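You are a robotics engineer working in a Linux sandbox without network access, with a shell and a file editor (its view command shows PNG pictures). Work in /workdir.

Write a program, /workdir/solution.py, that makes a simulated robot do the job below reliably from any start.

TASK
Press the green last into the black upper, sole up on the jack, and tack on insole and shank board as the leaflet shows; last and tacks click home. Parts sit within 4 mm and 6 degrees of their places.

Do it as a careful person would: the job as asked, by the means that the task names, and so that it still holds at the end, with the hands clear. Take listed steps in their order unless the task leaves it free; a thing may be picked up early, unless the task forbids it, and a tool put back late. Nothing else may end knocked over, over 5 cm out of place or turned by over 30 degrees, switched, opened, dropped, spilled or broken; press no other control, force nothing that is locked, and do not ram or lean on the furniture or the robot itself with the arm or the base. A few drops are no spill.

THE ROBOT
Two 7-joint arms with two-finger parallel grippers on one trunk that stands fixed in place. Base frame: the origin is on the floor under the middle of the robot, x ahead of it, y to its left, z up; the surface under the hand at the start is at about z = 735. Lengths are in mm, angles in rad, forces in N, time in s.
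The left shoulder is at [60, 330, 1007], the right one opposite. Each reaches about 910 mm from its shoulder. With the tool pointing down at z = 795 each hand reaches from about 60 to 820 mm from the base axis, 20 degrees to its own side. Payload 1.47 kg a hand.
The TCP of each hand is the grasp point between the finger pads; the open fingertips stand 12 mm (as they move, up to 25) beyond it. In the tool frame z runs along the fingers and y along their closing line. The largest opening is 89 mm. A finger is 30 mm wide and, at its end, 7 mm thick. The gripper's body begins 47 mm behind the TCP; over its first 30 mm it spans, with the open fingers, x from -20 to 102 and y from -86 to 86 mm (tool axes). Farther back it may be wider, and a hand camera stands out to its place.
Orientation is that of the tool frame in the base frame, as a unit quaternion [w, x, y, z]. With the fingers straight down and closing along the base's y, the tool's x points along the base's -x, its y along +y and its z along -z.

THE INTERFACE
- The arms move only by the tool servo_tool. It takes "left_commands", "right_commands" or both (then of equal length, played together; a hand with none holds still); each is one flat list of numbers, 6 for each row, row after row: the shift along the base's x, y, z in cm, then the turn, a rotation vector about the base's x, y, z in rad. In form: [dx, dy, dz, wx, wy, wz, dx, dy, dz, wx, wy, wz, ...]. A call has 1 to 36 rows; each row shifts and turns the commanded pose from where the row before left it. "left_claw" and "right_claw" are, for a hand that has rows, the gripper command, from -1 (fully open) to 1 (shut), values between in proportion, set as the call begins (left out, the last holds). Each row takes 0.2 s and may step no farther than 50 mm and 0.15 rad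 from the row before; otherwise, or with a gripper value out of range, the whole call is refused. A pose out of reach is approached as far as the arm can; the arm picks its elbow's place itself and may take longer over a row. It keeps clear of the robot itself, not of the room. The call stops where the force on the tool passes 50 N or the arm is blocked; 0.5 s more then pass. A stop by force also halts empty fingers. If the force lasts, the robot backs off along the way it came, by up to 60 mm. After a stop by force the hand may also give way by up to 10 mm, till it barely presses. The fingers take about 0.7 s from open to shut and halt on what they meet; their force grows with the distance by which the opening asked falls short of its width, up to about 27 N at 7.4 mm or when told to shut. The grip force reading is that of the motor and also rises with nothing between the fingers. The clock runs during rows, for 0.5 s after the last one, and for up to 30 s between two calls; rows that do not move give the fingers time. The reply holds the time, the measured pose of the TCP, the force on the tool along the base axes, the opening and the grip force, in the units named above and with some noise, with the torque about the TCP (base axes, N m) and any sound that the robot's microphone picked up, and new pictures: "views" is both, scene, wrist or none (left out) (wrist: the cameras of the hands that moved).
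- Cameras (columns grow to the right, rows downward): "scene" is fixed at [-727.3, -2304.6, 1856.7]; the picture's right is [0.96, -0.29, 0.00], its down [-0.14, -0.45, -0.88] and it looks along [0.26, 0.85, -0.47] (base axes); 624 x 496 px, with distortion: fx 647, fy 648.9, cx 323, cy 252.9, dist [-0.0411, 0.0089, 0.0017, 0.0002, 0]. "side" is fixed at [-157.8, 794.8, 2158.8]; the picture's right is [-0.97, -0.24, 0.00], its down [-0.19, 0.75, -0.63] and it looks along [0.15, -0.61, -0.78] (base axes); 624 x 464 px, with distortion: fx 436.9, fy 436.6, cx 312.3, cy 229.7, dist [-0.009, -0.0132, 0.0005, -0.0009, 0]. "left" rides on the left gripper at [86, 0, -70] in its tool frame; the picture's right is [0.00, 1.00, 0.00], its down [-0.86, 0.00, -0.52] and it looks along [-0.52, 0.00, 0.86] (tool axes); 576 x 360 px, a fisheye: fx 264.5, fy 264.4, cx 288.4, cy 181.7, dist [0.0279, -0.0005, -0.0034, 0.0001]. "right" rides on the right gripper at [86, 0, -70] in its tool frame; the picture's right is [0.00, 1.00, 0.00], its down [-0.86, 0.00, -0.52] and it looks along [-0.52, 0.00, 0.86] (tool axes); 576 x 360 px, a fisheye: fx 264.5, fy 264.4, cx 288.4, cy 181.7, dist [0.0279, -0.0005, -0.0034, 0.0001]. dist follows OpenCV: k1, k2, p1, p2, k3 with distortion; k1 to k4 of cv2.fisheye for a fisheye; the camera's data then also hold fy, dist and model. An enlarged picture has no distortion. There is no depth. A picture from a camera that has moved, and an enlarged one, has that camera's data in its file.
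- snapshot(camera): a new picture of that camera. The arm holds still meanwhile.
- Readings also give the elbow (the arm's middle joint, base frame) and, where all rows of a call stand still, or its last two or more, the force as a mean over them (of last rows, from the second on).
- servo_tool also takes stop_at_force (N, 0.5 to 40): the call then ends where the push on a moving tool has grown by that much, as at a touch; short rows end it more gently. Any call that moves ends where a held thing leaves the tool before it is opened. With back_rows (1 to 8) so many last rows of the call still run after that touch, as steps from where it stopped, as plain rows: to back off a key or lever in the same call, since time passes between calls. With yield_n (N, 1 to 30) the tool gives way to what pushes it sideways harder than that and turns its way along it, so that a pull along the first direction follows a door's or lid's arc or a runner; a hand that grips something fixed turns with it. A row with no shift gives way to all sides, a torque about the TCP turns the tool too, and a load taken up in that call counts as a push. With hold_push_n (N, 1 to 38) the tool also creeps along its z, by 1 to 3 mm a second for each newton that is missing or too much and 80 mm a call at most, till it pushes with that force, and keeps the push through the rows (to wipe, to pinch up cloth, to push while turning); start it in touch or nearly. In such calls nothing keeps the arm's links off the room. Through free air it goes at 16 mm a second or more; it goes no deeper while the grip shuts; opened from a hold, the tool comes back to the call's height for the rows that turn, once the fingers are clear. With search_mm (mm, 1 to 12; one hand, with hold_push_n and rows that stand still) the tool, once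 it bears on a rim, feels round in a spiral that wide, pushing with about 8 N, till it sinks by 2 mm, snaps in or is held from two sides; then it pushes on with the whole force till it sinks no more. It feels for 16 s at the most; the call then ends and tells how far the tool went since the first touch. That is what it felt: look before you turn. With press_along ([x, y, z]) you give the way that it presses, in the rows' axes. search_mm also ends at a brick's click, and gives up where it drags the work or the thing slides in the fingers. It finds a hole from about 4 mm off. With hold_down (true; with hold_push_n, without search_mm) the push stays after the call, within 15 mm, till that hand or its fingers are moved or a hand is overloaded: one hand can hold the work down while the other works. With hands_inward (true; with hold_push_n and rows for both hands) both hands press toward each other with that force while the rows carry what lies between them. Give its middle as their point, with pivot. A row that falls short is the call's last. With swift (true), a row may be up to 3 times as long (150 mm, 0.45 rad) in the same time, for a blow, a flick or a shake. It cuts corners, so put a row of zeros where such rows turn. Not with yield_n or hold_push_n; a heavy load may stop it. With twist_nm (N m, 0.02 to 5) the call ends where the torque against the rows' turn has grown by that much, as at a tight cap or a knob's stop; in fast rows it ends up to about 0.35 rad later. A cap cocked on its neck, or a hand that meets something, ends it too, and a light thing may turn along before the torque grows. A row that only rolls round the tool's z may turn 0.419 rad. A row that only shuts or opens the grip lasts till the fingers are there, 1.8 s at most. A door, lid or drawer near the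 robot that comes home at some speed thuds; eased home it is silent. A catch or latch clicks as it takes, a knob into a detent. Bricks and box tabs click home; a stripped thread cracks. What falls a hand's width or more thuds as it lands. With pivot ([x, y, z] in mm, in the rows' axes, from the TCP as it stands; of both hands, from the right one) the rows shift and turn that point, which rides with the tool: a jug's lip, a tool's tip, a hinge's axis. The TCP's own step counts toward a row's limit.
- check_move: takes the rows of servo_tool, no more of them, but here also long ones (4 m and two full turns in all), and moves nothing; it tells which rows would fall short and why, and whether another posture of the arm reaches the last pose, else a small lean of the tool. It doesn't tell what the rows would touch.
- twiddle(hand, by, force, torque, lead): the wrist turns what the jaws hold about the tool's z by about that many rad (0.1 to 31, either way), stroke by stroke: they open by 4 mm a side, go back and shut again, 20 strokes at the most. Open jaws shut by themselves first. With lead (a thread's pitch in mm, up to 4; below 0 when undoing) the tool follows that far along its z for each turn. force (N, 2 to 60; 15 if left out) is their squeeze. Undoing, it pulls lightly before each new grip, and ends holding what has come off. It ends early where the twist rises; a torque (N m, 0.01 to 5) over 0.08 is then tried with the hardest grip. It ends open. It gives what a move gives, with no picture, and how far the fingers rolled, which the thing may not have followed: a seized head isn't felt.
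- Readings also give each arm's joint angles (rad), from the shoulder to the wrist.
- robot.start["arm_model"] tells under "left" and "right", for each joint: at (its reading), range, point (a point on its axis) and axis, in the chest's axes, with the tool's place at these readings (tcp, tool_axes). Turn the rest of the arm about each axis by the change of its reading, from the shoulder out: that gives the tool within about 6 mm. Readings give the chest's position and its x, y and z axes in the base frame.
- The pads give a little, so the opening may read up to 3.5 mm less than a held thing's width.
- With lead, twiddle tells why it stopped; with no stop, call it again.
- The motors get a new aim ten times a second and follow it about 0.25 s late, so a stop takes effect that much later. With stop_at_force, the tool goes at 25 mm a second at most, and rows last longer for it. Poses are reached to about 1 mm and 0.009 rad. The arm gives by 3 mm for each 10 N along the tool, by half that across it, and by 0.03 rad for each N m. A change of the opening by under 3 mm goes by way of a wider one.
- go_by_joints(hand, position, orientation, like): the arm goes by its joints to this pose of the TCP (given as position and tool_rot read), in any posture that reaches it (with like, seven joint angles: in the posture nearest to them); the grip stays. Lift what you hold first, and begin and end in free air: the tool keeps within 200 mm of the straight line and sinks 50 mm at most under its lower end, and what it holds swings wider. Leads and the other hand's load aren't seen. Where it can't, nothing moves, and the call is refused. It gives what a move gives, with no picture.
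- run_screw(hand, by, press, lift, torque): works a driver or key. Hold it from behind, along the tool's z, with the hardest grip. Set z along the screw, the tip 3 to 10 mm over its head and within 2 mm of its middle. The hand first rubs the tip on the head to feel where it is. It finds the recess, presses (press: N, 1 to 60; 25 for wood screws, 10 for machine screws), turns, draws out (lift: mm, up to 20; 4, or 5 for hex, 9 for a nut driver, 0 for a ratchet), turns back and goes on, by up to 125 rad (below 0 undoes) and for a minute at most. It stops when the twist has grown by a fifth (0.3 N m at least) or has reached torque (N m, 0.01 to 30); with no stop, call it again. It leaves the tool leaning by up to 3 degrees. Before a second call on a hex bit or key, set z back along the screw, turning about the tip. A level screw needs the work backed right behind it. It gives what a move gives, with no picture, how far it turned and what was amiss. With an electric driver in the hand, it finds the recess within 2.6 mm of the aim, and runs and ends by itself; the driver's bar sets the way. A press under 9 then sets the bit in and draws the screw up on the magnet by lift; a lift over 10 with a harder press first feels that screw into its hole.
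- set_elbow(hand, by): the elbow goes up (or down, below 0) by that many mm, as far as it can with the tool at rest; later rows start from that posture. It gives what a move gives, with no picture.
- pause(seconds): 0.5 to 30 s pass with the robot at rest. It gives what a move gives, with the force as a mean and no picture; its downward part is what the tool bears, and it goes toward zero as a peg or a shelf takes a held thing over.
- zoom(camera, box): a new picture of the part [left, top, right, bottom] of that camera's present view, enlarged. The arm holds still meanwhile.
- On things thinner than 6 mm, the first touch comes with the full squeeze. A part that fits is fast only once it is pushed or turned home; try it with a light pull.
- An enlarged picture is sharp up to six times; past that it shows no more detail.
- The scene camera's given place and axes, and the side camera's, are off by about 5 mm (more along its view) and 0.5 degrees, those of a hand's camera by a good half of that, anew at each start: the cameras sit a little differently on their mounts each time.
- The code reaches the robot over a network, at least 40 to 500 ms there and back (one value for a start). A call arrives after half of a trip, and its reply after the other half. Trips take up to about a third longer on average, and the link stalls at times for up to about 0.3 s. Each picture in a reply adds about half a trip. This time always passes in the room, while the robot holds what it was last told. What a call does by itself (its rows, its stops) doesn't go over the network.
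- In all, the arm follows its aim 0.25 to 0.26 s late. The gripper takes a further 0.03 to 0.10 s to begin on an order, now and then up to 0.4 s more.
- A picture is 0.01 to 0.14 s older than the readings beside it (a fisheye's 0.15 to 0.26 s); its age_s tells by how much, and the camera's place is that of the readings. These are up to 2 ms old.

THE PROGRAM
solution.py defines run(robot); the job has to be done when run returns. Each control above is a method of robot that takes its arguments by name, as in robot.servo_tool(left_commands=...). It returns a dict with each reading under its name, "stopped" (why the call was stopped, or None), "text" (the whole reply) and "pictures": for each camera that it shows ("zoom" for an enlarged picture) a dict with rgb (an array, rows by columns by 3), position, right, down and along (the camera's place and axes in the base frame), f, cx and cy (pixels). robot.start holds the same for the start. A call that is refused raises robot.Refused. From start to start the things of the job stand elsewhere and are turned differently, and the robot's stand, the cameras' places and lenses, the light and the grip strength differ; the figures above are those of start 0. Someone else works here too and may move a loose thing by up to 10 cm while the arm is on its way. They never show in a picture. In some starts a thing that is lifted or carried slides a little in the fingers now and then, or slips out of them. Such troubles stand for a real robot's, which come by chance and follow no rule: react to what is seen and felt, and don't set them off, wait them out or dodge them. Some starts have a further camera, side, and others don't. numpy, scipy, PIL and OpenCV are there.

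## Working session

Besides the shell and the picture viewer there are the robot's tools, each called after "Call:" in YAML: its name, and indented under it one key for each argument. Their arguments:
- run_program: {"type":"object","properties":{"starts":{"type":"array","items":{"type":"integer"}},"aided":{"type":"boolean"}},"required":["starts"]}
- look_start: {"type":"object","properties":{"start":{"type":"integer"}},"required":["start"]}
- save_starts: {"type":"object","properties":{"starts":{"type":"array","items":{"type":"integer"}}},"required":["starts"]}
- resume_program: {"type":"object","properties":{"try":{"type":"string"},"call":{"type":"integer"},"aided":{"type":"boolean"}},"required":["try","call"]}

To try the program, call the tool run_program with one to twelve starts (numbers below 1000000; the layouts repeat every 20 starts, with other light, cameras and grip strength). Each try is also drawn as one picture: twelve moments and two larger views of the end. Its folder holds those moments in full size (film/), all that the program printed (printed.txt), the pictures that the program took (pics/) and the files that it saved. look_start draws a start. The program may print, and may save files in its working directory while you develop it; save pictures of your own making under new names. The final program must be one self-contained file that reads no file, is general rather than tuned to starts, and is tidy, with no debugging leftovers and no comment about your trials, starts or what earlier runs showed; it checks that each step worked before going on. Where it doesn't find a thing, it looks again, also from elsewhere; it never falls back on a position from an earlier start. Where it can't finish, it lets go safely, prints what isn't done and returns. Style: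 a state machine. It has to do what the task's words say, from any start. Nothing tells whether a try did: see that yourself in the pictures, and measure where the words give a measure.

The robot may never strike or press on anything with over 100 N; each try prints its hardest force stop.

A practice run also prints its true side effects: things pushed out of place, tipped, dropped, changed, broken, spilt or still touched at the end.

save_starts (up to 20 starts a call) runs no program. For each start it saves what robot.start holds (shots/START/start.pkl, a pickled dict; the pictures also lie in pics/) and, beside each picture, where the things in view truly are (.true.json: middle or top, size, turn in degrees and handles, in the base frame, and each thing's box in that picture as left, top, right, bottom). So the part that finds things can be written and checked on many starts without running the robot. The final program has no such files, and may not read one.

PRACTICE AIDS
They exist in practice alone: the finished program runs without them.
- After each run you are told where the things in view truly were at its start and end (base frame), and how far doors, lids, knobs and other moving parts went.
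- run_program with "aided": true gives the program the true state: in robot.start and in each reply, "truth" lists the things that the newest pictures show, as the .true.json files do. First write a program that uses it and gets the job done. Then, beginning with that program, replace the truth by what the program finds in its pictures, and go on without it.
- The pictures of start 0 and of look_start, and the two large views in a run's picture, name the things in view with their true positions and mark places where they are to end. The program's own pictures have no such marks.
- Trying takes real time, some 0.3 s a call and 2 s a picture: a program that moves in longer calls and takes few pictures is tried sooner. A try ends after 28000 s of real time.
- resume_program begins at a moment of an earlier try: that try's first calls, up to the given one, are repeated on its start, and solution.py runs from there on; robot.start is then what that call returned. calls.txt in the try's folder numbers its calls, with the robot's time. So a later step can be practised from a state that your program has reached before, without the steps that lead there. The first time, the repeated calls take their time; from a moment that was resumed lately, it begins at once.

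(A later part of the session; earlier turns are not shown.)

Call:
run_program:
  starts: [214,300,301,302,303,304,305,306,307,308,309,310]

```text
start 214: the program ran to its end; ended at 816 s after 495 calls; force stops 0; side effects: none; picture: runs/039_start214/film.png
truly, at the start (base frame, mm): moulded upper middle [444.0, 141.0, 773.0], turned 2.0 degrees; punched insole middle [407.0, -115.0, 750.0], turned 0.0 degrees; shank board middle [352.0, -204.0, 750.0], turned 0.0 degrees; tack-holed last middle [486.0, 262.0, 777.0], turned 1.0 degrees; insole tack middle [352.0, -287.0, 741.0], turned 23.0 degrees; insole tack middle [441.0, -302.0, 757.0], turned 96.0 degrees; insole tack middle [602.0, -183.0, 741.0], turned -35.0 degrees; tack block middle [441.0, -302.0, 746.0], turned -84.0 degrees; insole rest middle [407.0, -150.0, 742.0], turned -90.0 degrees; lasting leaflet middle [749.0, 85.0, 868.0], turned -93.0 degrees; steel shank strip middle [360.0, -388.0, 750.0], turned 0.0 degrees; cork filler middle [485.0, -388.0, 751.0], turned 0.0 degrees; ribbed heel tip middle [398.0, -475.0, 753.0], turned -90.0 degrees; chestnut lift middle [320.0, -475.0, 752.0], turned 0.0 degrees; tan lift middle [474.0, -475.0, 752.0], turned 0.0 degrees; soling parts board middle [435.0, -490.0, 742.0], turned -90.0 degrees
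truly, at the end (base frame, mm): moulded upper middle [459.0, 7.0, 820.0], turned 1.0 degrees; punched insole middle [460.0, 7.0, 861.0], turned 2.0 degrees; shank board middle [410.0, 5.0, 864.0], turned 2.0 degrees; tack-holed last middle [459.0, 7.0, 817.0], turned 1.0 degrees; insole tack middle [460.0, 7.0, 866.0], turned 178.0 degrees; insole tack middle [365.0, 4.0, 866.0], turned 77.0 degrees; insole tack middle [535.0, 9.0, 863.0], turned -155.0 degrees; steel shank strip middle [360.0, -388.0, 750.0], turned 0.0 degrees; ribbed heel tip middle [398.0, -475.0, 753.0], turned -90.0 degrees; chestnut lift middle [320.0, -475.0, 752.0], turned 0.0 degrees; cork filler middle [485.0, -388.0, 751.0], turned 0.0 degrees; tack block middle [441.0, -302.0, 746.0], turned -84.0 degrees; tan lift middle [474.0, -475.0, 752.0], turned 0.0 degrees; soling parts board middle [435.0, -490.0, 742.0], turned -90.0 degrees; left-foot leather outsole middle [435.0, -580.0, 751.0], turned 0.0 degrees; dark lift middle [552.0, -475.0, 752.0], turned 0.0 degrees
done: clearing of the jack
done: upper
done: last
done: insole
PICK_SHEET: the right arm did not get where it should (stopped in row 3 (right hand): the held thing left the tool; the commanded pose is now the measured one)
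done: shank board
done: waist tack
done: heel tack
done: toe tack
4 of 4 clicks heard, 3 tacks seen in their places

start 300: the program ran to its end; ended at 816 s after 506 calls; force stops 0; side effects: none; picture: runs/039_start300/film.png
truly, at the start (base frame, mm): moulded upper middle [683.0, 230.0, 773.0], turned 2.0 degrees; punched insole middle [619.0, -32.0, 750.0], turned -1.0 degrees; shank board middle [563.0, -120.0, 750.0], turned -1.0 degrees; tack-holed last middle [660.0, 357.0, 777.0], turned 0.0 degrees; insole tack middle [499.0, 73.0, 741.0], turned 143.0 degrees; insole tack middle [505.0, -193.0, 741.0], turned -67.0 degrees; insole tack middle [748.0, -184.0, 741.0], turned 106.0 degrees; steel shank strip middle [560.0, -288.0, 750.0], turned 0.0 degrees; tack block middle [630.0, -200.0, 746.0], turned -90.0 degrees; chestnut lift middle [520.0, -375.0, 752.0], turned 0.0 degrees; insole rest middle [618.0, -66.0, 742.0], turned -91.0 degrees; ribbed heel tip middle [598.0, -375.0, 753.0], turned -90.0 degrees; cork filler middle [685.0, -288.0, 751.0], turned 0.0 degrees; soling parts board middle [635.0, -390.0, 742.0], turned -90.0 degrees; tan lift middle [674.0, -375.0, 752.0], turned 0.0 degrees
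truly, at the end (base frame, mm): moulded upper middle [658.0, 106.0, 820.0], turned 0.0 degrees; punched insole middle [659.0, 106.0, 861.0], turned 0.0 degrees; shank board middle [609.0, 105.0, 864.0], turned 0.0 degrees; tack-holed last middle [658.0, 105.0, 817.0], turned 1.0 degrees; insole tack middle [660.0, 106.0, 866.0], turned -99.0 degrees; insole tack middle [565.0, 105.0, 866.0], turned 1.0 degrees; insole tack middle [735.0, 106.0, 863.0], turned -179.0 degrees; chestnut lift middle [520.0, -375.0, 752.0], turned 0.0 degrees; steel shank strip middle [560.0, -288.0, 750.0], turned 0.0 degrees; ribbed heel tip middle [598.0, -375.0, 753.0], turned -90.0 degrees; soling parts board middle [635.0, -390.0, 742.0], turned -90.0 degrees; left-foot leather outsole middle [635.0, -479.0, 751.0], turned 0.0 degrees; tan lift middle [674.0, -375.0, 752.0], turned 0.0 degrees
done: clearing of the jack
done: upper
done: last
done: insole
done: shank board
PICK_TACK: the tack has been moved
done: waist tack
done: heel tack
done: toe tack
4 of 4 clicks heard, 3 tacks seen in their places

start 301: the program ran to its end; ended at 865 s after 577 calls; force stops 0; side effects: none; picture: runs/039_start301/film.png
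truly, at the start (base frame, mm): moulded upper middle [517.0, 186.0, 773.0], turned -1.0 degrees; punched insole middle [534.0, -76.0, 750.0], turned 0.0 degrees; shank board middle [479.0, -165.0, 750.0], turned 0.0 degrees; tack-holed last middle [523.0, 304.0, 777.0], turned 1.0 degrees; insole tack middle [478.0, -221.0, 741.0], turned 97.0 degrees; insole tack middle [536.0, -217.0, 741.0], turned 73.0 degrees; insole tack middle [664.0, -244.0, 741.0], turned 124.0 degrees; insole rest middle [534.0, -110.0, 742.0], turned -90.0 degrees; steel shank strip middle [460.0, -338.0, 750.0], turned 0.0 degrees; tack block middle [530.0, -250.0, 746.0], turned -90.0 degrees; chestnut lift middle [420.0, -425.0, 752.0], turned 0.0 degrees
truly, at the end (base frame, mm): moulded upper middle [559.0, 56.0, 820.0], turned 1.0 degrees; punched insole middle [559.0, 56.0, 861.0], turned 1.0 degrees; shank board middle [510.0, 55.0, 864.0], turned 1.0 degrees; tack-holed last middle [559.0, 56.0, 817.0], turned 1.0 degrees; insole tack middle [560.0, 56.0, 866.0], turned 153.0 degrees; insole tack middle [635.0, 57.0, 863.0], turned -152.0 degrees; insole tack middle [465.0, 55.0, 866.0], turned -179.0 degrees; chestnut lift middle [420.0, -425.0, 752.0], turned 0.0 degrees; steel shank strip middle [460.0, -338.0, 750.0], turned 0.0 degrees; ribbed heel tip middle [498.0, -425.0, 753.0], turned -90.0 degrees; soling parts board middle [535.0, -440.0, 742.0], turned -90.0 degrees; tan lift middle [574.0, -425.0, 752.0], turned 0.0 degrees; tack block middle [530.0, -250.0, 746.0], turned -90.0 degrees; cork filler middle [585.0, -338.0, 751.0], turned 0.0 degrees; left-foot leather outsole middle [535.0, -529.0, 751.0], turned 0.0 degrees; dark lift middle [652.0, -425.0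, 752.0], turned 0.0 degrees
done: clearing of the jack
PICK_SHOE: the left arm did not get where it should (stopped in row 8 (left hand): the held thing left the tool; the commanded pose is now the measured one)
done: upper
done: last
done: insole
done: shank board
done: waist tack
done: heel tack
DRIVE_TACK: the right arm was stopped on its way (stopped in row 1 (right hand): the held thing left the tool; the commanded pose is now the measured one)
done: toe tack
4 of 4 clicks heard, 3 tacks seen in their places

start 302: the program ran to its end; ended at 787 s after 503 calls; force stops 0; side effects: none; picture: runs/039_start302/film.png
truly, at the start (base frame, mm): moulded upper middle [373.0, 288.0, 773.0], turned 1.0 degrees; punched insole middle [400.0, 20.0, 750.0], turned 0.0 degrees; shank board middle [345.0, -70.0, 750.0], turned 0.0 degrees; tack-holed last middle [454.0, 409.0, 777.0], turned 2.0 degrees; insole tack middle [282.0, -153.0, 741.0], turned 97.0 degrees; insole tack middle [369.0, -120.0, 741.0], turned 126.0 degrees; insole tack middle [530.0, -155.0, 741.0], turned 175.0 degrees; cork filler middle [435.0, -238.0, 751.0], turned 0.0 degrees; tack block middle [380.0, -150.0, 746.0], turned -90.0 degrees; steel shank strip middle [310.0, -238.0, 750.0], turned 0.0 degrees; tan lift middle [424.0, -325.0, 752.0], turned 0.0 degrees; dark lift middle [502.0, -325.0, 752.0], turned 0.0 degrees; ribbed heel tip middle [348.0, -325.0, 753.0], turned -90.0 degrees; lasting leaflet middle [699.0, 89.0, 868.0], turned -90.0 degrees; insole rest middle [400.0, -15.0, 742.0], turned -90.0 degrees; soling parts board middle [385.0, -340.0, 742.0], turned -90.0 degrees
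truly, at the end (base frame, mm): moulded upper middle [410.0, 156.0, 820.0], turned 1.0 degrees; punched insole middle [411.0, 156.0, 861.0], turned 1.0 degrees; shank board middle [362.0, 156.0, 864.0], turned 1.0 degrees; tack-holed last middle [410.0, 156.0, 817.0], turned 1.0 degrees; insole tack middle [486.0, 157.0, 863.0], turned -8.0 degrees; insole tack middle [316.0, 155.0, 866.0], turned -171.0 degrees; insole tack middle [411.0, 156.0, 866.0], turned 179.0 degrees; ribbed heel tip middle [348.0, -325.0, 753.0], turned -90.0 degrees; left-foot leather outsole middle [385.0, -430.0, 751.0], turned 0.0 degrees; tan lift middle [424.0, -325.0, 752.0], turned 0.0 degrees; chestnut lift middle [270.0, -325.0, 752.0], turned 0.0 degrees; soling parts board middle [385.0, -340.0, 742.0], turned -90.0 degrees; steel shank strip middle [310.0, -238.0, 750.0], turned 0.0 degrees; dark lift middle [502.0, -325.0, 752.0], turned 0.0 degrees; cork filler middle [435.0, -238.0, 751.0], turned 0.0 degrees; star nut middle [575.0, -445.0, 744.0], turned 90.0 degrees
done: clearing of the jack
done: upper
done: last
PICK_SHEET: the right arm did not get where it should (stopped in row 7 (right hand): the held thing left the tool; the commanded pose is now the measured one)
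done: insole
PICK_SHEET: the right arm did not get where it should (stopped in row 7 (right hand): the held thing left the tool; the commanded pose is now the measured one)
done: shank board
done: waist tack
done: heel tack
done: toe tack
4 of 4 clicks heard, 3 tacks seen in their places

start 303: the program ran to its end; ended at 672 s after 401 calls; force stops 0; side effects: none; picture: runs/039_start303/film.png
truly, at the start (base frame, mm): moulded upper middle [555.0, 139.0, 773.0], turned -1.0 degrees; punched insole middle [508.0, -123.0, 750.0], turned 2.0 degrees; shank board middle [456.0, -215.0, 750.0], turned 2.0 degrees; tack-holed last middle [547.0, 260.0, 777.0], turned -1.0 degrees; insole tack middle [423.0, -282.0, 741.0], turned 35.0 degrees; insole tack middle [613.0, -308.0, 741.0], turned 162.0 degrees; insole tack middle [657.0, -289.0, 741.0], turned 63.0 degrees; steel shank strip middle [460.0, -388.0, 750.0], turned 0.0 degrees; tack block middle [530.0, -300.0, 746.0], turned -90.0 degrees; chestnut lift middle [420.0, -475.0, 752.0], turned 0.0 degrees; ribbed heel tip middle [498.0, -475.0, 753.0], turned -90.0 degrees; cork filler middle [585.0, -388.0, 751.0], turned 0.0 degrees; tan lift middle [574.0, -475.0, 752.0], turned 0.0 degrees; soling parts board middle [535.0, -490.0, 742.0], turned -90.0 degrees; insole rest middle [509.0, -158.0, 742.0], turned -88.0 degrees; left-foot leather outsole middle [535.0, -579.0, 751.0], turned 0.0 degrees
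truly, at the end (base frame, mm): moulded upper middle [559.0, 6.0, 820.0], turned 0.0 degrees; punched insole middle [560.0, 6.0, 861.0], turned 1.0 degrees; shank board middle [510.0, 5.0, 864.0], turned 1.0 degrees; tack-holed last middle [559.0, 6.0, 817.0], turned 1.0 degrees; insole tack middle [560.0, 6.0, 866.0], turned 179.0 degrees; insole tack middle [465.0, 5.0, 866.0], turned -179.0 degrees; insole tack middle [635.0, 7.0, 863.0], turned 179.0 degrees; steel shank strip middle [460.0, -388.0, 750.0], turned 0.0 degrees; chestnut lift middle [420.0, -475.0, 752.0], turned 0.0 degrees; ribbed heel tip middle [498.0, -475.0, 753.0], turned -90.0 degrees; tack block middle [530.0, -300.0, 746.0], turned -90.0 degrees; cork filler middle [585.0, -388.0, 751.0], turned 0.0 degrees; soling parts board middle [535.0, -490.0, 742.0], turned -90.0 degrees; tan lift middle [574.0, -475.0, 752.0], turned 0.0 degrees; left-foot leather outsole middle [535.0, -579.0, 751.0], turned 0.0 degrees; insole rest middle [509.0, -158.0, 742.0], turned -88.0 degrees
done: clearing of the jack
done: upper
done: last
done: insole
done: shank board
done: waist tack
done: heel tack
done: toe tack
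4 of 4 clicks heard, 3 tacks seen in their places

start 304: the program ran to its end; ended at 679 s after 454 calls; force stops 0; side effects: none; picture: runs/039_start304/film.png
truly, at the start (base frame, mm): moulded upper middle [376.0, 196.0, 773.0], turned 1.0 degrees; punched insole middle [412.0, -74.0, 750.0], turned 0.0 degrees; shank board middle [357.0, -164.0, 750.0], turned 0.0 degrees; tack-holed last middle [393.0, 319.0, 777.0], turned -6.0 degrees; insole tack middle [316.0, -264.0, 757.0], turned 90.0 degrees; insole tack middle [299.0, -220.0, 741.0], turned -85.0 degrees; insole tack middle [489.0, -234.0, 741.0], turned -122.0 degrees; cork filler middle [435.0, -338.0, 751.0], turned 0.0 degrees; tack block middle [356.0, -264.0, 746.0], turned -90.0 degrees; tan lift middle [424.0, -425.0, 752.0], turned 0.0 degrees; steel shank strip middle [310.0, -338.0, 750.0], turned 0.0 degrees; dark lift middle [502.0, -425.0, 752.0], turned 0.0 degrees; ribbed heel tip middle [348.0, -425.0, 753.0], turned -90.0 degrees; soling parts board middle [385.0, -440.0, 742.0], turned -90.0 degrees; chestnut lift middle [270.0, -425.0, 752.0], turned 0.0 degrees; insole rest middle [412.0, -109.0, 742.0], turned -90.0 degrees
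truly, at the end (base frame, mm): moulded upper middle [409.0, 56.0, 820.0], turned 1.0 degrees; punched insole middle [410.0, 56.0, 861.0], turned 1.0 degrees; shank board middle [361.0, 55.0, 864.0], turned 1.0 degrees; tack-holed last middle [409.0, 56.0, 817.0], turned 1.0 degrees; insole tack middle [410.0, 56.0, 866.0], turned 69.0 degrees; insole tack middle [315.0, 55.0, 866.0], turned -179.0 degrees; insole tack middle [485.0, 57.0, 863.0], turned -178.0 degrees; ribbed heel tip middle [348.0, -425.0, 753.0], turned -90.0 degrees; steel shank strip middle [310.0, -338.0, 750.0], turned 0.0 degrees; tan lift middle [424.0, -425.0, 752.0], turned 0.0 degrees; cork filler middle [435.0, -338.0, 751.0], turned 0.0 degrees; chestnut lift middle [270.0, -425.0, 752.0], turned 0.0 degrees; soling parts board middle [385.0, -440.0, 742.0], turned -90.0 degrees; tack block middle [356.0, -264.0, 746.0], turned -90.0 degrees; dark lift middle [502.0, -425.0, 752.0], turned 0.0 degrees; left-foot leather outsole middle [385.0, -530.0, 751.0], turned 0.0 degrees
done: clearing of the jack
done: upper
done: last
done: insole
PICK_SHEET: the right arm did not get where it should (stopped in row 7 (right hand): the held thing left the tool; the commanded pose is now the measured one)
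done: shank board
done: waist tack
done: heel tack
done: toe tack
4 of 4 clicks heard, 3 tacks seen in their places

start 305: the program ran to its end; ended at 884 s after 427 calls; force stops 0; side effects: none; picture: runs/039_start305/film.png
truly, at the start (base frame, mm): moulded upper middle [498.0, 289.0, 773.0], turned 4.0 degrees; punched insole middle [500.0, 20.0, 750.0], turned 0.0 degrees; shank board middle [445.0, -70.0, 750.0], turned 0.0 degrees; tack-holed last middle [451.0, 416.0, 777.0], turned -2.0 degrees; insole tack middle [331.0, 73.0, 741.0], turned -45.0 degrees; insole tack middle [460.0, -149.0, 757.0], turned 92.0 degrees; insole tack middle [557.0, 91.0, 745.0], turned -40.0 degrees; tack block middle [460.0, -149.0, 746.0], turned -88.0 degrees; steel shank strip middle [410.0, -238.0, 750.0], turned 0.0 degrees; insole rest middle [500.0, -15.0, 742.0], turned -90.0 degrees; cork filler middle [535.0, -238.0, 751.0], turned 0.0 degrees; ribbed heel tip middle [448.0, -325.0, 753.0], turned -90.0 degrees; chestnut lift middle [370.0, -325.0, 752.0], turned 0.0 degrees; tan lift middle [524.0, -325.0, 752.0], turned 0.0 degrees; soling parts board middle [485.0, -340.0, 742.0], turned -90.0 degrees; dark lift middle [602.0, -325.0, 752.0], turned 0.0 degrees
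truly, at the end (base frame, mm): moulded upper middle [509.0, 156.0, 820.0], turned 1.0 degrees; punched insole middle [510.0, 156.0, 861.0], turned 1.0 degrees; shank board middle [460.0, 156.0, 864.0], turned 1.0 degrees; tack-holed last middle [509.0, 156.0, 817.0], turned 1.0 degrees; insole tack middle [585.0, 158.0, 863.0], turned 0.0 degrees; insole tack middle [415.0, 154.0, 866.0], turned 72.0 degrees; insole tack middle [510.0, 156.0, 866.0], turned -170.0 degrees; chestnut lift middle [370.0, -325.0, 752.0], turned 0.0 degrees; ribbed heel tip middle [448.0, -325.0, 753.0], turned -90.0 degrees; left-foot leather outsole middle [485.0, -430.0, 751.0], turned 0.0 degrees; steel shank strip middle [410.0, -238.0, 750.0], turned 0.0 degrees; soling parts board middle [485.0, -340.0, 742.0], turned -90.0 degrees; tan lift middle [524.0, -325.0, 752.0], turned 0.0 degrees; cork filler middle [535.0, -238.0, 751.0], turned 0.0 degrees; dark lift middle [602.0, -325.0, 752.0], turned 0.0 degrees; tack block middle [460.0, -149.0, 746.0], turned -88.0 degrees
done: clearing of the jack
done: upper
done: last
done: insole
done: shank board
done: waist tack
done: heel tack
done: toe tack
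4 of 4 clicks heard, 3 tacks seen in their places

start 306: the program ran to its end; ended at 869 s after 499 calls; force stops 0; side effects: none; picture: runs/039_start306/film.png
truly, at the start (base frame, mm): moulded upper middle [403.0, 249.0, 773.0], turned 2.0 degrees; punched insole middle [400.0, -30.0, 750.0], turned 0.0 degrees; shank board middle [345.0, -120.0, 750.0], turned 0.0 degrees; tack-holed last middle [458.0, 370.0, 777.0], turned -2.0 degrees; insole tack middle [257.0, -195.0, 741.0], turned -49.0 degrees; insole tack middle [380.0, -200.0, 757.0], turned 90.0 degrees; insole tack middle [426.0, 48.0, 747.0], turned 10.0 degrees; tack block middle [380.0, -200.0, 746.0], turned -90.0 degrees; insole rest middle [400.0, -65.0, 742.0], turned -90.0 degrees; steel shank strip middle [310.0, -288.0, 750.0], turned 0.0 degrees; cork filler middle [435.0, -288.0, 751.0], turned 0.0 degrees; ribbed heel tip middle [348.0, -375.0, 753.0], turned -90.0 degrees; tan lift middle [424.0, -375.0, 752.0], turned 0.0 degrees; chestnut lift middle [270.0, -375.0, 752.0], turned 0.0 degrees
truly, at the end (base frame, mm): moulded upper middle [409.0, 106.0, 820.0], turned 0.0 degrees; punched insole middle [378.0, 2.0, 750.0], turned -7.0 degrees; shank board middle [345.0, -120.0, 750.0], turned 0.0 degrees; tack-holed last middle [409.0, 105.0, 817.0], turned 1.0 degrees; insole tack middle [257.0, -195.0, 741.0], turned -49.0 degrees; insole tack middle [380.0, -200.0, 757.0], turned 90.0 degrees; insole tack middle [474.0, -183.0, 741.0], turned 47.0 degrees; ribbed heel tip middle [348.0, -375.0, 753.0], turned -90.0 degrees; tan lift middle [424.0, -375.0, 752.0], turned 0.0 degrees; chestnut lift middle [270.0, -375.0, 752.0], turned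 0.0 degrees; soling parts board middle [385.0, -390.0, 742.0], turned -90.0 degrees; left-foot leather outsole middle [385.0, -480.0, 751.0], turned 0.0 degrees; steel shank strip middle [310.0, -288.0, 750.0], turned 0.0 degrees; cork filler middle [435.0, -288.0, 751.0], turned 0.0 degrees; dark lift middle [502.0, -375.0, 752.0], turned 0.0 degrees; tack block middle [380.0, -200.0, 746.0], turned -90.0 degrees
done: clearing of the jack
done: upper
done: last
LAY_SHEET: the right arm was stopped on its way (stopped in row 8 (right hand): the held thing left the tool; the commanded pose is now the measured one)
PICK_SHEET: the fingers cannot get at the insole
PICK_SHEET: the fingers cannot get at the insole
PICK_SHEET: the fingers cannot get at the insole
PICK_SHEET: the fingers cannot get at the insole
PICK_SHEET: the fingers cannot get at the insole
PICK_SHEET: the fingers cannot get at the insole
PICK_SHEET: the fingers cannot get at the insole
PICK_SHEET: the fingers cannot get at the insole
PICK_SHEET: the fingers cannot get at the insole
PICK_SHEET: the fingers cannot get at the insole
not done: insole, shank board, waist tack, heel tack, toe tack

start 307: the program ran to its end; ended at 706 s after 419 calls; force stops 0; side effects: none; picture: runs/039_start307/film.png
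truly, at the start (base frame, mm): moulded upper middle [477.0, 331.0, 773.0], turned 2.0 degrees; punched insole middle [488.0, 71.0, 750.0], turned 0.0 degrees; shank board middle [433.0, -18.0, 750.0], turned 0.0 degrees; tack-holed last middle [423.0, 459.0, 777.0], turned 3.0 degrees; insole tack middle [335.0, -92.0, 741.0], turned -134.0 degrees; insole tack middle [425.0, -130.0, 741.0], turned -76.0 degrees; insole tack middle [607.0, -112.0, 741.0], turned -146.0 degrees; tack block middle [430.0, -100.0, 746.0], turned -90.0 degrees; steel shank strip middle [360.0, -188.0, 750.0], turned 0.0 degrees; cork filler middle [485.0, -188.0, 751.0], turned 0.0 degrees; ribbed heel tip middle [398.0, -275.0, 753.0], turned -90.0 degrees; chestnut lift middle [320.0, -275.0, 752.0], turned 0.0 degrees; tan lift middle [474.0, -275.0, 752.0], turned 0.0 degrees; insole rest middle [488.0, 37.0, 742.0], turned -90.0 degrees; soling parts board middle [435.0, -290.0, 742.0], turned -90.0 degrees; dark lift middle [552.0, -275.0, 752.0], turned 0.0 degrees
truly, at the end (base frame, mm): moulded upper middle [458.0, 206.0, 820.0], turned 0.0 degrees; punched insole middle [460.0, 205.0, 861.0], turned 1.0 degrees; shank board middle [410.0, 205.0, 864.0], turned 1.0 degrees; tack-holed last middle [458.0, 205.0, 817.0], turned 0.0 degrees; insole tack middle [535.0, 206.0, 863.0], turned -179.0 degrees; insole tack middle [365.0, 205.0, 866.0], turned -161.0 degrees; insole tack middle [460.0, 206.0, 866.0], turned -179.0 degrees; left-foot leather outsole middle [435.0, -380.0, 751.0], turned 0.0 degrees; ribbed heel tip middle [398.0, -275.0, 753.0], turned -90.0 degrees; chestnut lift middle [320.0, -275.0, 752.0], turned 0.0 degrees; soling parts board middle [435.0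, -290.0, 742.0], turned -90.0 degrees; tan lift middle [474.0, -275.0, 752.0], turned 0.0 degrees; steel shank strip middle [360.0, -188.0, 750.0], turned 0.0 degrees; dark lift middle [552.0, -275.0, 752.0], turned 0.0 degrees; cork filler middle [485.0, -188.0, 751.0], turned 0.0 degrees; sole clamp bar middle [298.0, -595.0, 745.0], turned -90.0 degrees
done: clearing of the jack
done: upper
done: last
done: insole
done: shank board
done: waist tack
done: heel tack
done: toe tack
4 of 4 clicks heard, 3 tacks seen in their places

start 308: the program ran to its end; ended at 725 s after 419 calls; force stops 0; side effects: none; picture: runs/039_start308/film.png
truly, at the start (base frame, mm): moulded upper middle [355.0, 344.0, 773.0], turned 1.0 degrees; punched insole middle [417.0, 56.0, 750.0], turned 1.0 degrees; shank board middle [364.0, -35.0, 750.0], turned 1.0 degrees; tack-holed last middle [389.0, 461.0, 777.0], turned -2.0 degrees; insole tack middle [245.0, -25.0, 741.0], turned 164.0 degrees; insole tack middle [407.0, -104.0, 757.0], turned 92.0 degrees; insole tack middle [594.0, -104.0, 741.0], turned -120.0 degrees; tack block middle [407.0, -104.0, 746.0], turned -88.0 degrees; cork filler middle [435.0, -188.0, 751.0], turned 0.0 degrees; steel shank strip middle [310.0, -188.0, 750.0], turned 0.0 degrees; insole rest middle [417.0, 21.0, 742.0], turned -89.0 degrees; lasting leaflet middle [676.0, 151.0, 868.0], turned -87.0 degrees; ribbed heel tip middle [348.0, -275.0, 753.0], turned -90.0 degrees; tan lift middle [424.0, -275.0, 752.0], turned 0.0 degrees; chestnut lift middle [270.0, -275.0, 752.0], turned 0.0 degrees; soling parts board middle [385.0, -290.0, 742.0], turned -90.0 degrees
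truly, at the end (base frame, mm): moulded upper middle [409.0, 205.0, 820.0], turned 0.0 degrees; punched insole middle [410.0, 206.0, 861.0], turned 0.0 degrees; shank board middle [360.0, 206.0, 864.0], turned 0.0 degrees; tack-holed last middle [409.0, 205.0, 817.0], turned 0.0 degrees; insole tack middle [485.0, 205.0, 863.0], turned -178.0 degrees; insole tack middle [315.0, 206.0, 866.0], turned 72.0 degrees; insole tack middle [410.0, 205.0, 866.0], turned -179.0 degrees; left-foot leather outsole middle [385.0, -380.0, 751.0], turned 0.0 degrees; ribbed heel tip middle [348.0, -275.0, 753.0], turned -90.0 degrees; tan lift middle [424.0, -275.0, 752.0], turned 0.0 degrees; soling parts board middle [385.0, -290.0, 742.0], turned -90.0 degrees; chestnut lift middle [270.0, -275.0, 752.0], turned 0.0 degrees; dark lift middle [502.0, -275.0, 752.0], turned 0.0 degrees; steel shank strip middle [310.0, -188.0, 750.0], turned 0.0 degrees; cork filler middle [435.0, -188.0, 751.0], turned 0.0 degrees; star nut middle [575.0, -395.0, 744.0], turned 90.0 degrees
done: clearing of the jack
done: upper
done: last
done: insole
done: shank board
done: waist tack
done: heel tack
done: toe tack
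4 of 4 clicks heard, 3 tacks seen in their places

start 309: the program ran to its end; ended at 677 s after 421 calls; force stops 0; side effects: none; picture: runs/039_start309/film.png
truly, at the start (base frame, mm): moulded upper middle [419.0, 286.0, 773.0], turned 5.0 degrees; punched insole middle [444.0, 28.0, 750.0], turned 1.0 degrees; shank board middle [390.0, -63.0, 750.0], turned 1.0 degrees; tack-holed last middle [439.0, 411.0, 777.0], turned -2.0 degrees; insole tack middle [341.0, -136.0, 741.0], turned 151.0 degrees; insole tack middle [412.0, -158.0, 757.0], turned 86.0 degrees; insole tack middle [612.0, -142.0, 741.0], turned -141.0 degrees; lasting leaflet middle [764.0, 233.0, 868.0], turned -85.0 degrees; tack block middle [412.0, -158.0, 746.0], turned -94.0 degrees; cork filler middle [485.0, -238.0, 751.0], turned 0.0 degrees; steel shank strip middle [360.0, -238.0, 750.0], turned 0.0 degrees; ribbed heel tip middle [398.0, -325.0, 753.0], turned -90.0 degrees; tan lift middle [474.0, -325.0, 752.0], turned 0.0 degrees; chestnut lift middle [320.0, -325.0, 752.0], turned 0.0 degrees; soling parts board middle [435.0, -340.0, 742.0], turned -90.0 degrees; insole rest middle [445.0, -7.0, 742.0], turned -89.0 degrees
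truly, at the end (base frame, mm): moulded upper middle [458.0, 156.0, 820.0], turned 1.0 degrees; punched insole middle [460.0, 156.0, 861.0], turned 0.0 degrees; shank board middle [410.0, 156.0, 864.0], turned 0.0 degrees; tack-holed last middle [458.0, 156.0, 817.0], turned 1.0 degrees; insole tack middle [535.0, 157.0, 863.0], turned 177.0 degrees; insole tack middle [365.0, 155.0, 866.0], turned 66.0 degrees; insole tack middle [460.0, 156.0, 866.0], turned 179.0 degrees; ribbed heel tip middle [398.0, -325.0, 753.0], turned -90.0 degrees; chestnut lift middle [320.0, -325.0, 752.0], turned 0.0 degrees; left-foot leather outsole middle [435.0, -430.0, 751.0], turned 0.0 degrees; soling parts board middle [435.0, -340.0, 742.0], turned -90.0 degrees; tan lift middle [474.0, -325.0, 752.0], turned 0.0 degrees; steel shank strip middle [360.0, -238.0, 750.0], turned 0.0 degrees; cork filler middle [485.0, -238.0, 751.0], turned 0.0 degrees; dark lift middle [552.0, -325.0, 752.0], turned 0.0 degrees; tack block middle [411.0, -158.0, 746.0], turned -94.0 degrees
done: clearing of the jack
done: upper
done: last
done: insole
done: shank board
done: waist tack
done: heel tack
done: toe tack
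4 of 4 clicks heard, 3 tacks seen in their places

start 310: the program ran to its end; ended at 842 s after 453 calls; force stops 0; side effects: none; picture: runs/039_start310/film.png
truly, at the start (base frame, mm): moulded upper middle [408.0, 244.0, 773.0], turned -2.0 degrees; punched insole middle [450.0, -30.0, 750.0], turned 0.0 degrees; shank board middle [395.0, -120.0, 750.0], turned 0.0 degrees; tack-holed last middle [455.0, 375.0, 777.0], turned -2.0 degrees; insole tack middle [296.0, 135.0, 741.0], turned -169.0 degrees; insole tack middle [317.0, -192.0, 741.0], turned -42.0 degrees; insole tack middle [634.0, -109.0, 741.0], turned 73.0 degrees; insole rest middle [450.0, -65.0, 742.0], turned -90.0 degrees; tack block middle [430.0, -200.0, 746.0], turned -90.0 degrees; cork filler middle [485.0, -288.0, 751.0], turned 0.0 degrees; steel shank strip middle [360.0, -288.0, 750.0], turned 0.0 degrees; lasting leaflet middle [762.0, 174.0, 868.0], turned -95.0 degrees; tan lift middle [474.0, -375.0, 752.0], turned 0.0 degrees; dark lift middle [552.0, -375.0, 752.0], turned 0.0 degrees; ribbed heel tip middle [398.0, -375.0, 753.0], turned -90.0 degrees; soling parts board middle [435.0, -390.0, 742.0], turned -90.0 degrees
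truly, at the end (base frame, mm): moulded upper middle [459.0, 105.0, 820.0], turned 0.0 degrees; punched insole middle [460.0, 104.0, 861.0], turned 0.0 degrees; shank board middle [410.0, 105.0, 864.0], turned 0.0 degrees; tack-holed last middle [459.0, 105.0, 817.0], turned 0.0 degrees; insole tack middle [460.0, 105.0, 866.0], turned 11.0 degrees; insole tack middle [535.0, 105.0, 863.0], turned 179.0 degrees; insole tack middle [365.0, 105.0, 866.0], turned 180.0 degrees; ribbed heel tip middle [398.0, -375.0, 753.0], turned -90.0 degrees; chestnut lift middle [320.0, -375.0, 752.0], turned 0.0 degrees; steel shank strip middle [360.0, -288.0, 750.0], turned 0.0 degrees; tan lift middle [474.0, -375.0, 752.0], turned 0.0 degrees; soling parts board middle [435.0, -390.0, 742.0], turned -90.0 degrees; left-foot leather outsole middle [435.0, -480.0, 751.0], turned 0.0 degrees; cork filler middle [485.0, -288.0, 751.0], turned 0.0 degrees; dark lift middle [552.0, -375.0, 752.0], turned 0.0 degrees; tack block middle [430.0, -200.0, 746.0], turned -90.0 degrees
done: clearing of the jack
done: upper
done: last
done: insole
done: shank board
done: waist tack
done: heel tack
done: toe tack
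4 of 4 clicks heard, 3 tacks seen in their places
```

```bash
cd /workdir && cp solution.py bak/solution_039.py && cp -r src bak/src_039 && grep zoom runs/039_start306/calls.txt | awk '{printf "%s ", $1}'; echo; cat dev/pv.py; cat src/25_hand.py src/38_grips.py
```

```text
5 8 11 15 18 21 25 29 32 35 38 41 44 47 51 54 57 60 63 66 69 73 74 77 84 98 101 104 107 110 118 121 132 135 146 149 152 155 158 161 164 171 174 184 187 203 206 210 213 218 232 235 238 242 245 248 252 255 259 262 265 269 272 275 279 282 286 289 292 296 299 302 306 309 313 316 319 323 326 329 333 336 340 343 346 350 353 356 360 363 367 370 373 377 380 383 387 390 394 397 400 404 407 410 414 417 421 424 427 431 434 437 441 444 448 451 454 458 461 464 468 471 475 478 481 485 488 491 495 498 
# pv.py RUN_startN a b cols scale : the program's own pictures (final builds)
exec(open('/workdir/dev/base.py').read())
d='/workdir/runs/'+sys.argv[1]; a,b,cols=map(int,sys.argv[2:5])
calls=[l.split() for l in open(d+'/calls.txt')]; Zc=[c for c in calls if c[3]=='zoom']
F=sorted(glob.glob(d+'/pics/*zoom*.png')); ims=[]
for c,f in zip(Zc,F):
    if a<=int(c[0])<=b:
        j=json.load(open(f[:-3]+'json')); im=cv2.resize(cv2.imread(f)[...,::-1],None,fx=float(sys.argv[5]),fy=float(sys.argv[5]),interpolation=cv2.INTER_AREA)
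        ims.append(lab(gam(im),c[0])); print(c[0],c[1],np.round(j['position']),np.round(j['along'],1),end=' | ')
grid(ims,cols)


# ---------------------------------------------------------------- the gripper

OPEN = 89.0
CAMERA_TILT = 31.15
CAMERA = Pose([86, 0, -69], turn(Y, -CAMERA_TILT) @ turn(Z, 90))


def box(x, y, z):
    return np.array(list(itertools.product(x, y, z)), float)


def tip_reach(gap):
    """How far the fingertips stand beyond the TCP: the fingers swing forward on their links as they close."""
    return float(np.sqrt(55**2 - (gap / 2 - 9) ** 2) - 29.7)


def hand_solids(gap):
    """The gripper as boxes in the tool frame."""
    tip, half = tip_reach(gap), gap / 2
    solids = [box((-22, 22), (-52, 52), (-80, -47)), box((-40, 40), (-52, 52), (-150, -80))]
    for s in (1, -1):
        solids += [box((-15.5, 15.5), (s * half, s * (half + 7)), (tip - 40, tip)),
                   box((-10, 10), (s * half, s * (half + 13)), (tip - 42, tip - 8)),
                   box((-13, 13), (s * half, s * (half + 27)), (tip - 58, tip - 36)),
                   np.vstack([box((-13, 13), (s * half, s * (half + 36)), (tip - 50,)),
                              box((-13, 13), (s * 15, s * 62), (-80,))])]
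    return solids + [box((-58, -30), (-20, 20), (-125, -72)), box((74, 108), (-16, 16), (-98, -60)),
                     np.vstack([box((74, 88), (-8, 8), (-86,)), box((25, 42), (-8, 8), (-125,))])]


def in_the_way(gap):
    """What the hand's own camera sees of it: the fingers and the front of the body."""
    return hand_solids(gap)[2:10] + [box((-20, 48), (-75, 75), (-47,))]


def surface_points(solids, spacing=9.0):
    """Points along all lines between the corners of each solid."""
    points = []
    for corners in solids:
        for a, b in itertools.combinations(corners, 2):
            points.append(np.linspace(a, b, int(np.linalg.norm(b - a) / spacing) + 2))
    points = np.concatenate(points)
    return points[np.unique(np.round(points / 3), axis=0, return_index=True)[1]]


@functools.lru_cache(maxsize=None)
def hand_points(gap):
    return surface_points(hand_solids(gap))


# ---------------------------------------------------------------- ways to get at a tack

Grip = collections.namedtuple("Grip", "part held source")  # the part's pose in the tool frame, and where it was taken
Way = collections.namedtuple("Way", "cost tool opening width ready")  # from a ready grip the tack can be driven


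def stands(tack):
    return tack.R[2, 0] < -0.9


def lying_grip(tack, floor, twist, lean, along, lift):
    """A grip on a lying tack: the tool's pose, the width between its pads, and how high their edge passes the head.

    The pads are twisted from the tack's length and lean onto one corner, which is lifted so far off the floor.
    The head's middle is so far along them.
    """
    R, reach = turn(Z, heading(-tack.R[:, 0]) + twist) @ turn(Y, lean) @ DOWNWARD, tip_reach(2 * FLANGE)
    middle = np.r_[(tack @ SPOOL.middle)[:2], floor + FLANGE]
    edge = FLANGE + (15 * abs(R[2, 0]) + along * R[2, 0] + lift - FLANGE) / -R[2, 2]
    tool = Pose(middle - R @ [along, 0, reach + edge - FLANGE], R)
    x, y, z = (tool.inv @ tack @ Tack.points).T
    y = np.r_[0, y[(np.abs(x) < 17) & (z < reach + 4)]]
    return tool @ Pose((y.max() + y.min()) / 2 * Y), np.ptp(y), edge


def tack_ways(tack, floor):
    """The grips on a tack that stands in its block or lies on a floor of this height. Ready ones come first."""
    if stands(tack):
        place = tack.p + (2.5 + tip_reach(2 * FLANGE)) * Z
        for yaw in (0, 45, -45, 90, -90):
            yield Way(abs(yaw) / 90, Pose(place, turn(Z, yaw) @ DOWNWARD), 26, 12, True)
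        return
    if abs(tack.R[2, 0]) < 0.17:
        yield from (Way(0, lying_grip(tack, floor, 0, 0, -9.4, 0.5)[0], opening, 12, True) for opening in (25, 20))
    for twist, lean, along, lift in itertools.product(
            range(0, 360, 10), (0, -12, 12, -22, 22, -33), (0, 5, -5, 9, -9, 12.5, -12.5), (0.5, 2.5, 4.5, 6.5)):
        tool, width, edge = lying_grip(tack, floor, twist, lean, along, lift)
        askew = abs((twist + 90) % 180 - 90)
        cost = (np.interp(askew, (0, 30, 60, 90), (0, 2, 3, 2)) + abs(lean) / 30 + abs(along) / 30
                + np.interp(edge, (2.5, 5, 7), (0, 1.5, 5)) * np.interp(askew, (0, 90), (1, 0.3)))
        if edge < 7:
            yield from (Way(cost + (12 - spare) / 12, tool, width + spare, width, False) for spare in (12, 6))


def pin_down(held, azimuth):
    """The turn of the tool that points a held tack's pin down, with the hand's camera toward this azimuth."""
    R = frame(-Z, X) @ held.R.T
    return turn(Z, azimuth - heading(R @ (CAMERA.p - held.p))) @ R
```

View /workdir/runs/039_start306/film.png

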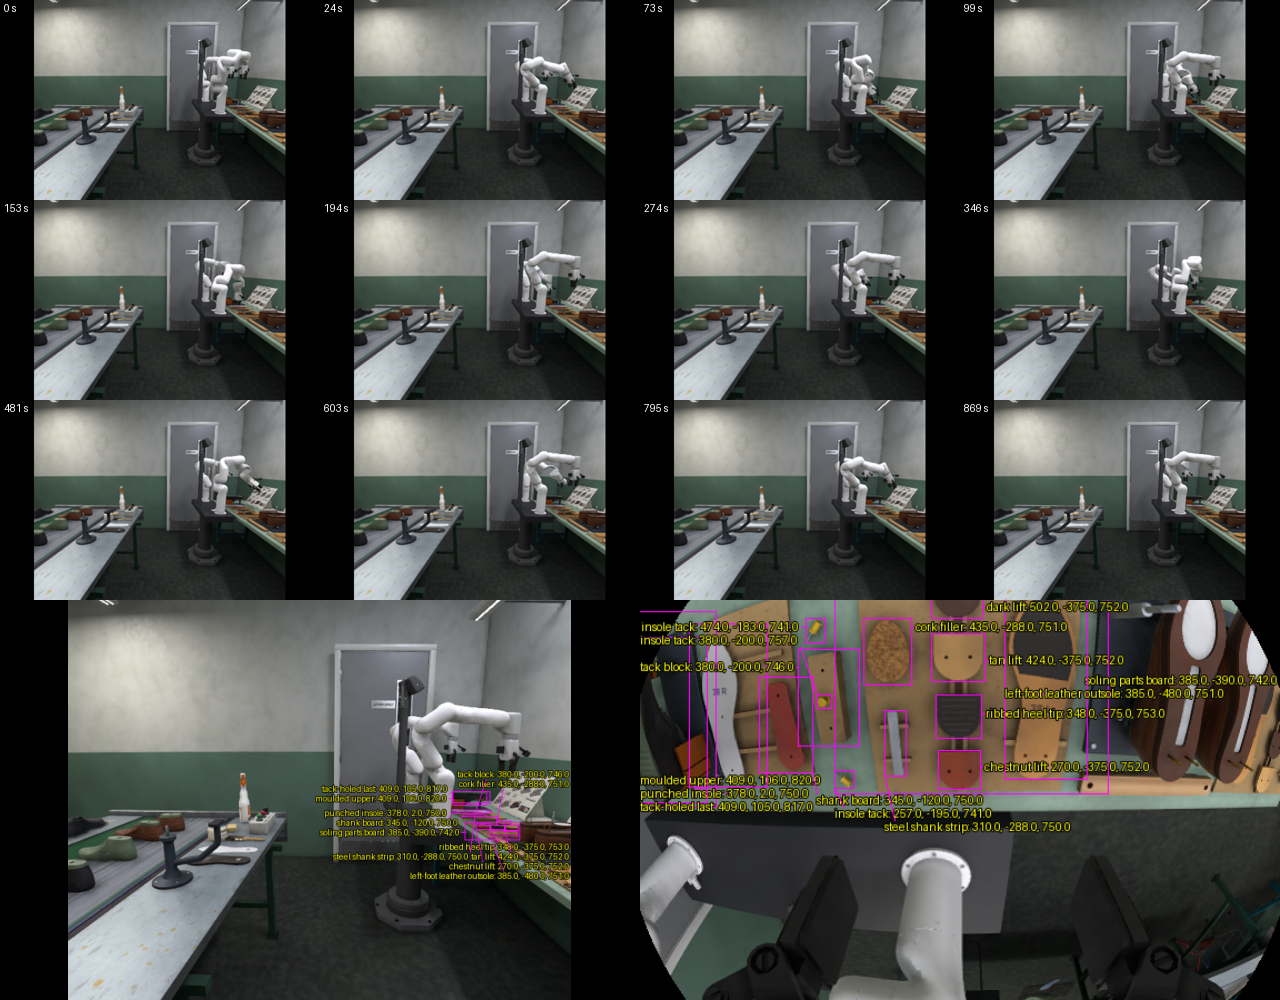

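```bash
cd /workdir && python dev/pv.py 039_start306 210 256 6 0.42 >/dev/null; cp tmp/m.png tmp/m1.png; python dev/pv.py 039_start306 252 256 2 1.1
```

```text
252 449.9 [ 371.    3. 1011.] [-0.  0. -1.] | 255 456.3 [ 371. -127.  976.] [ 0.   0.5 -0.9] | 
```

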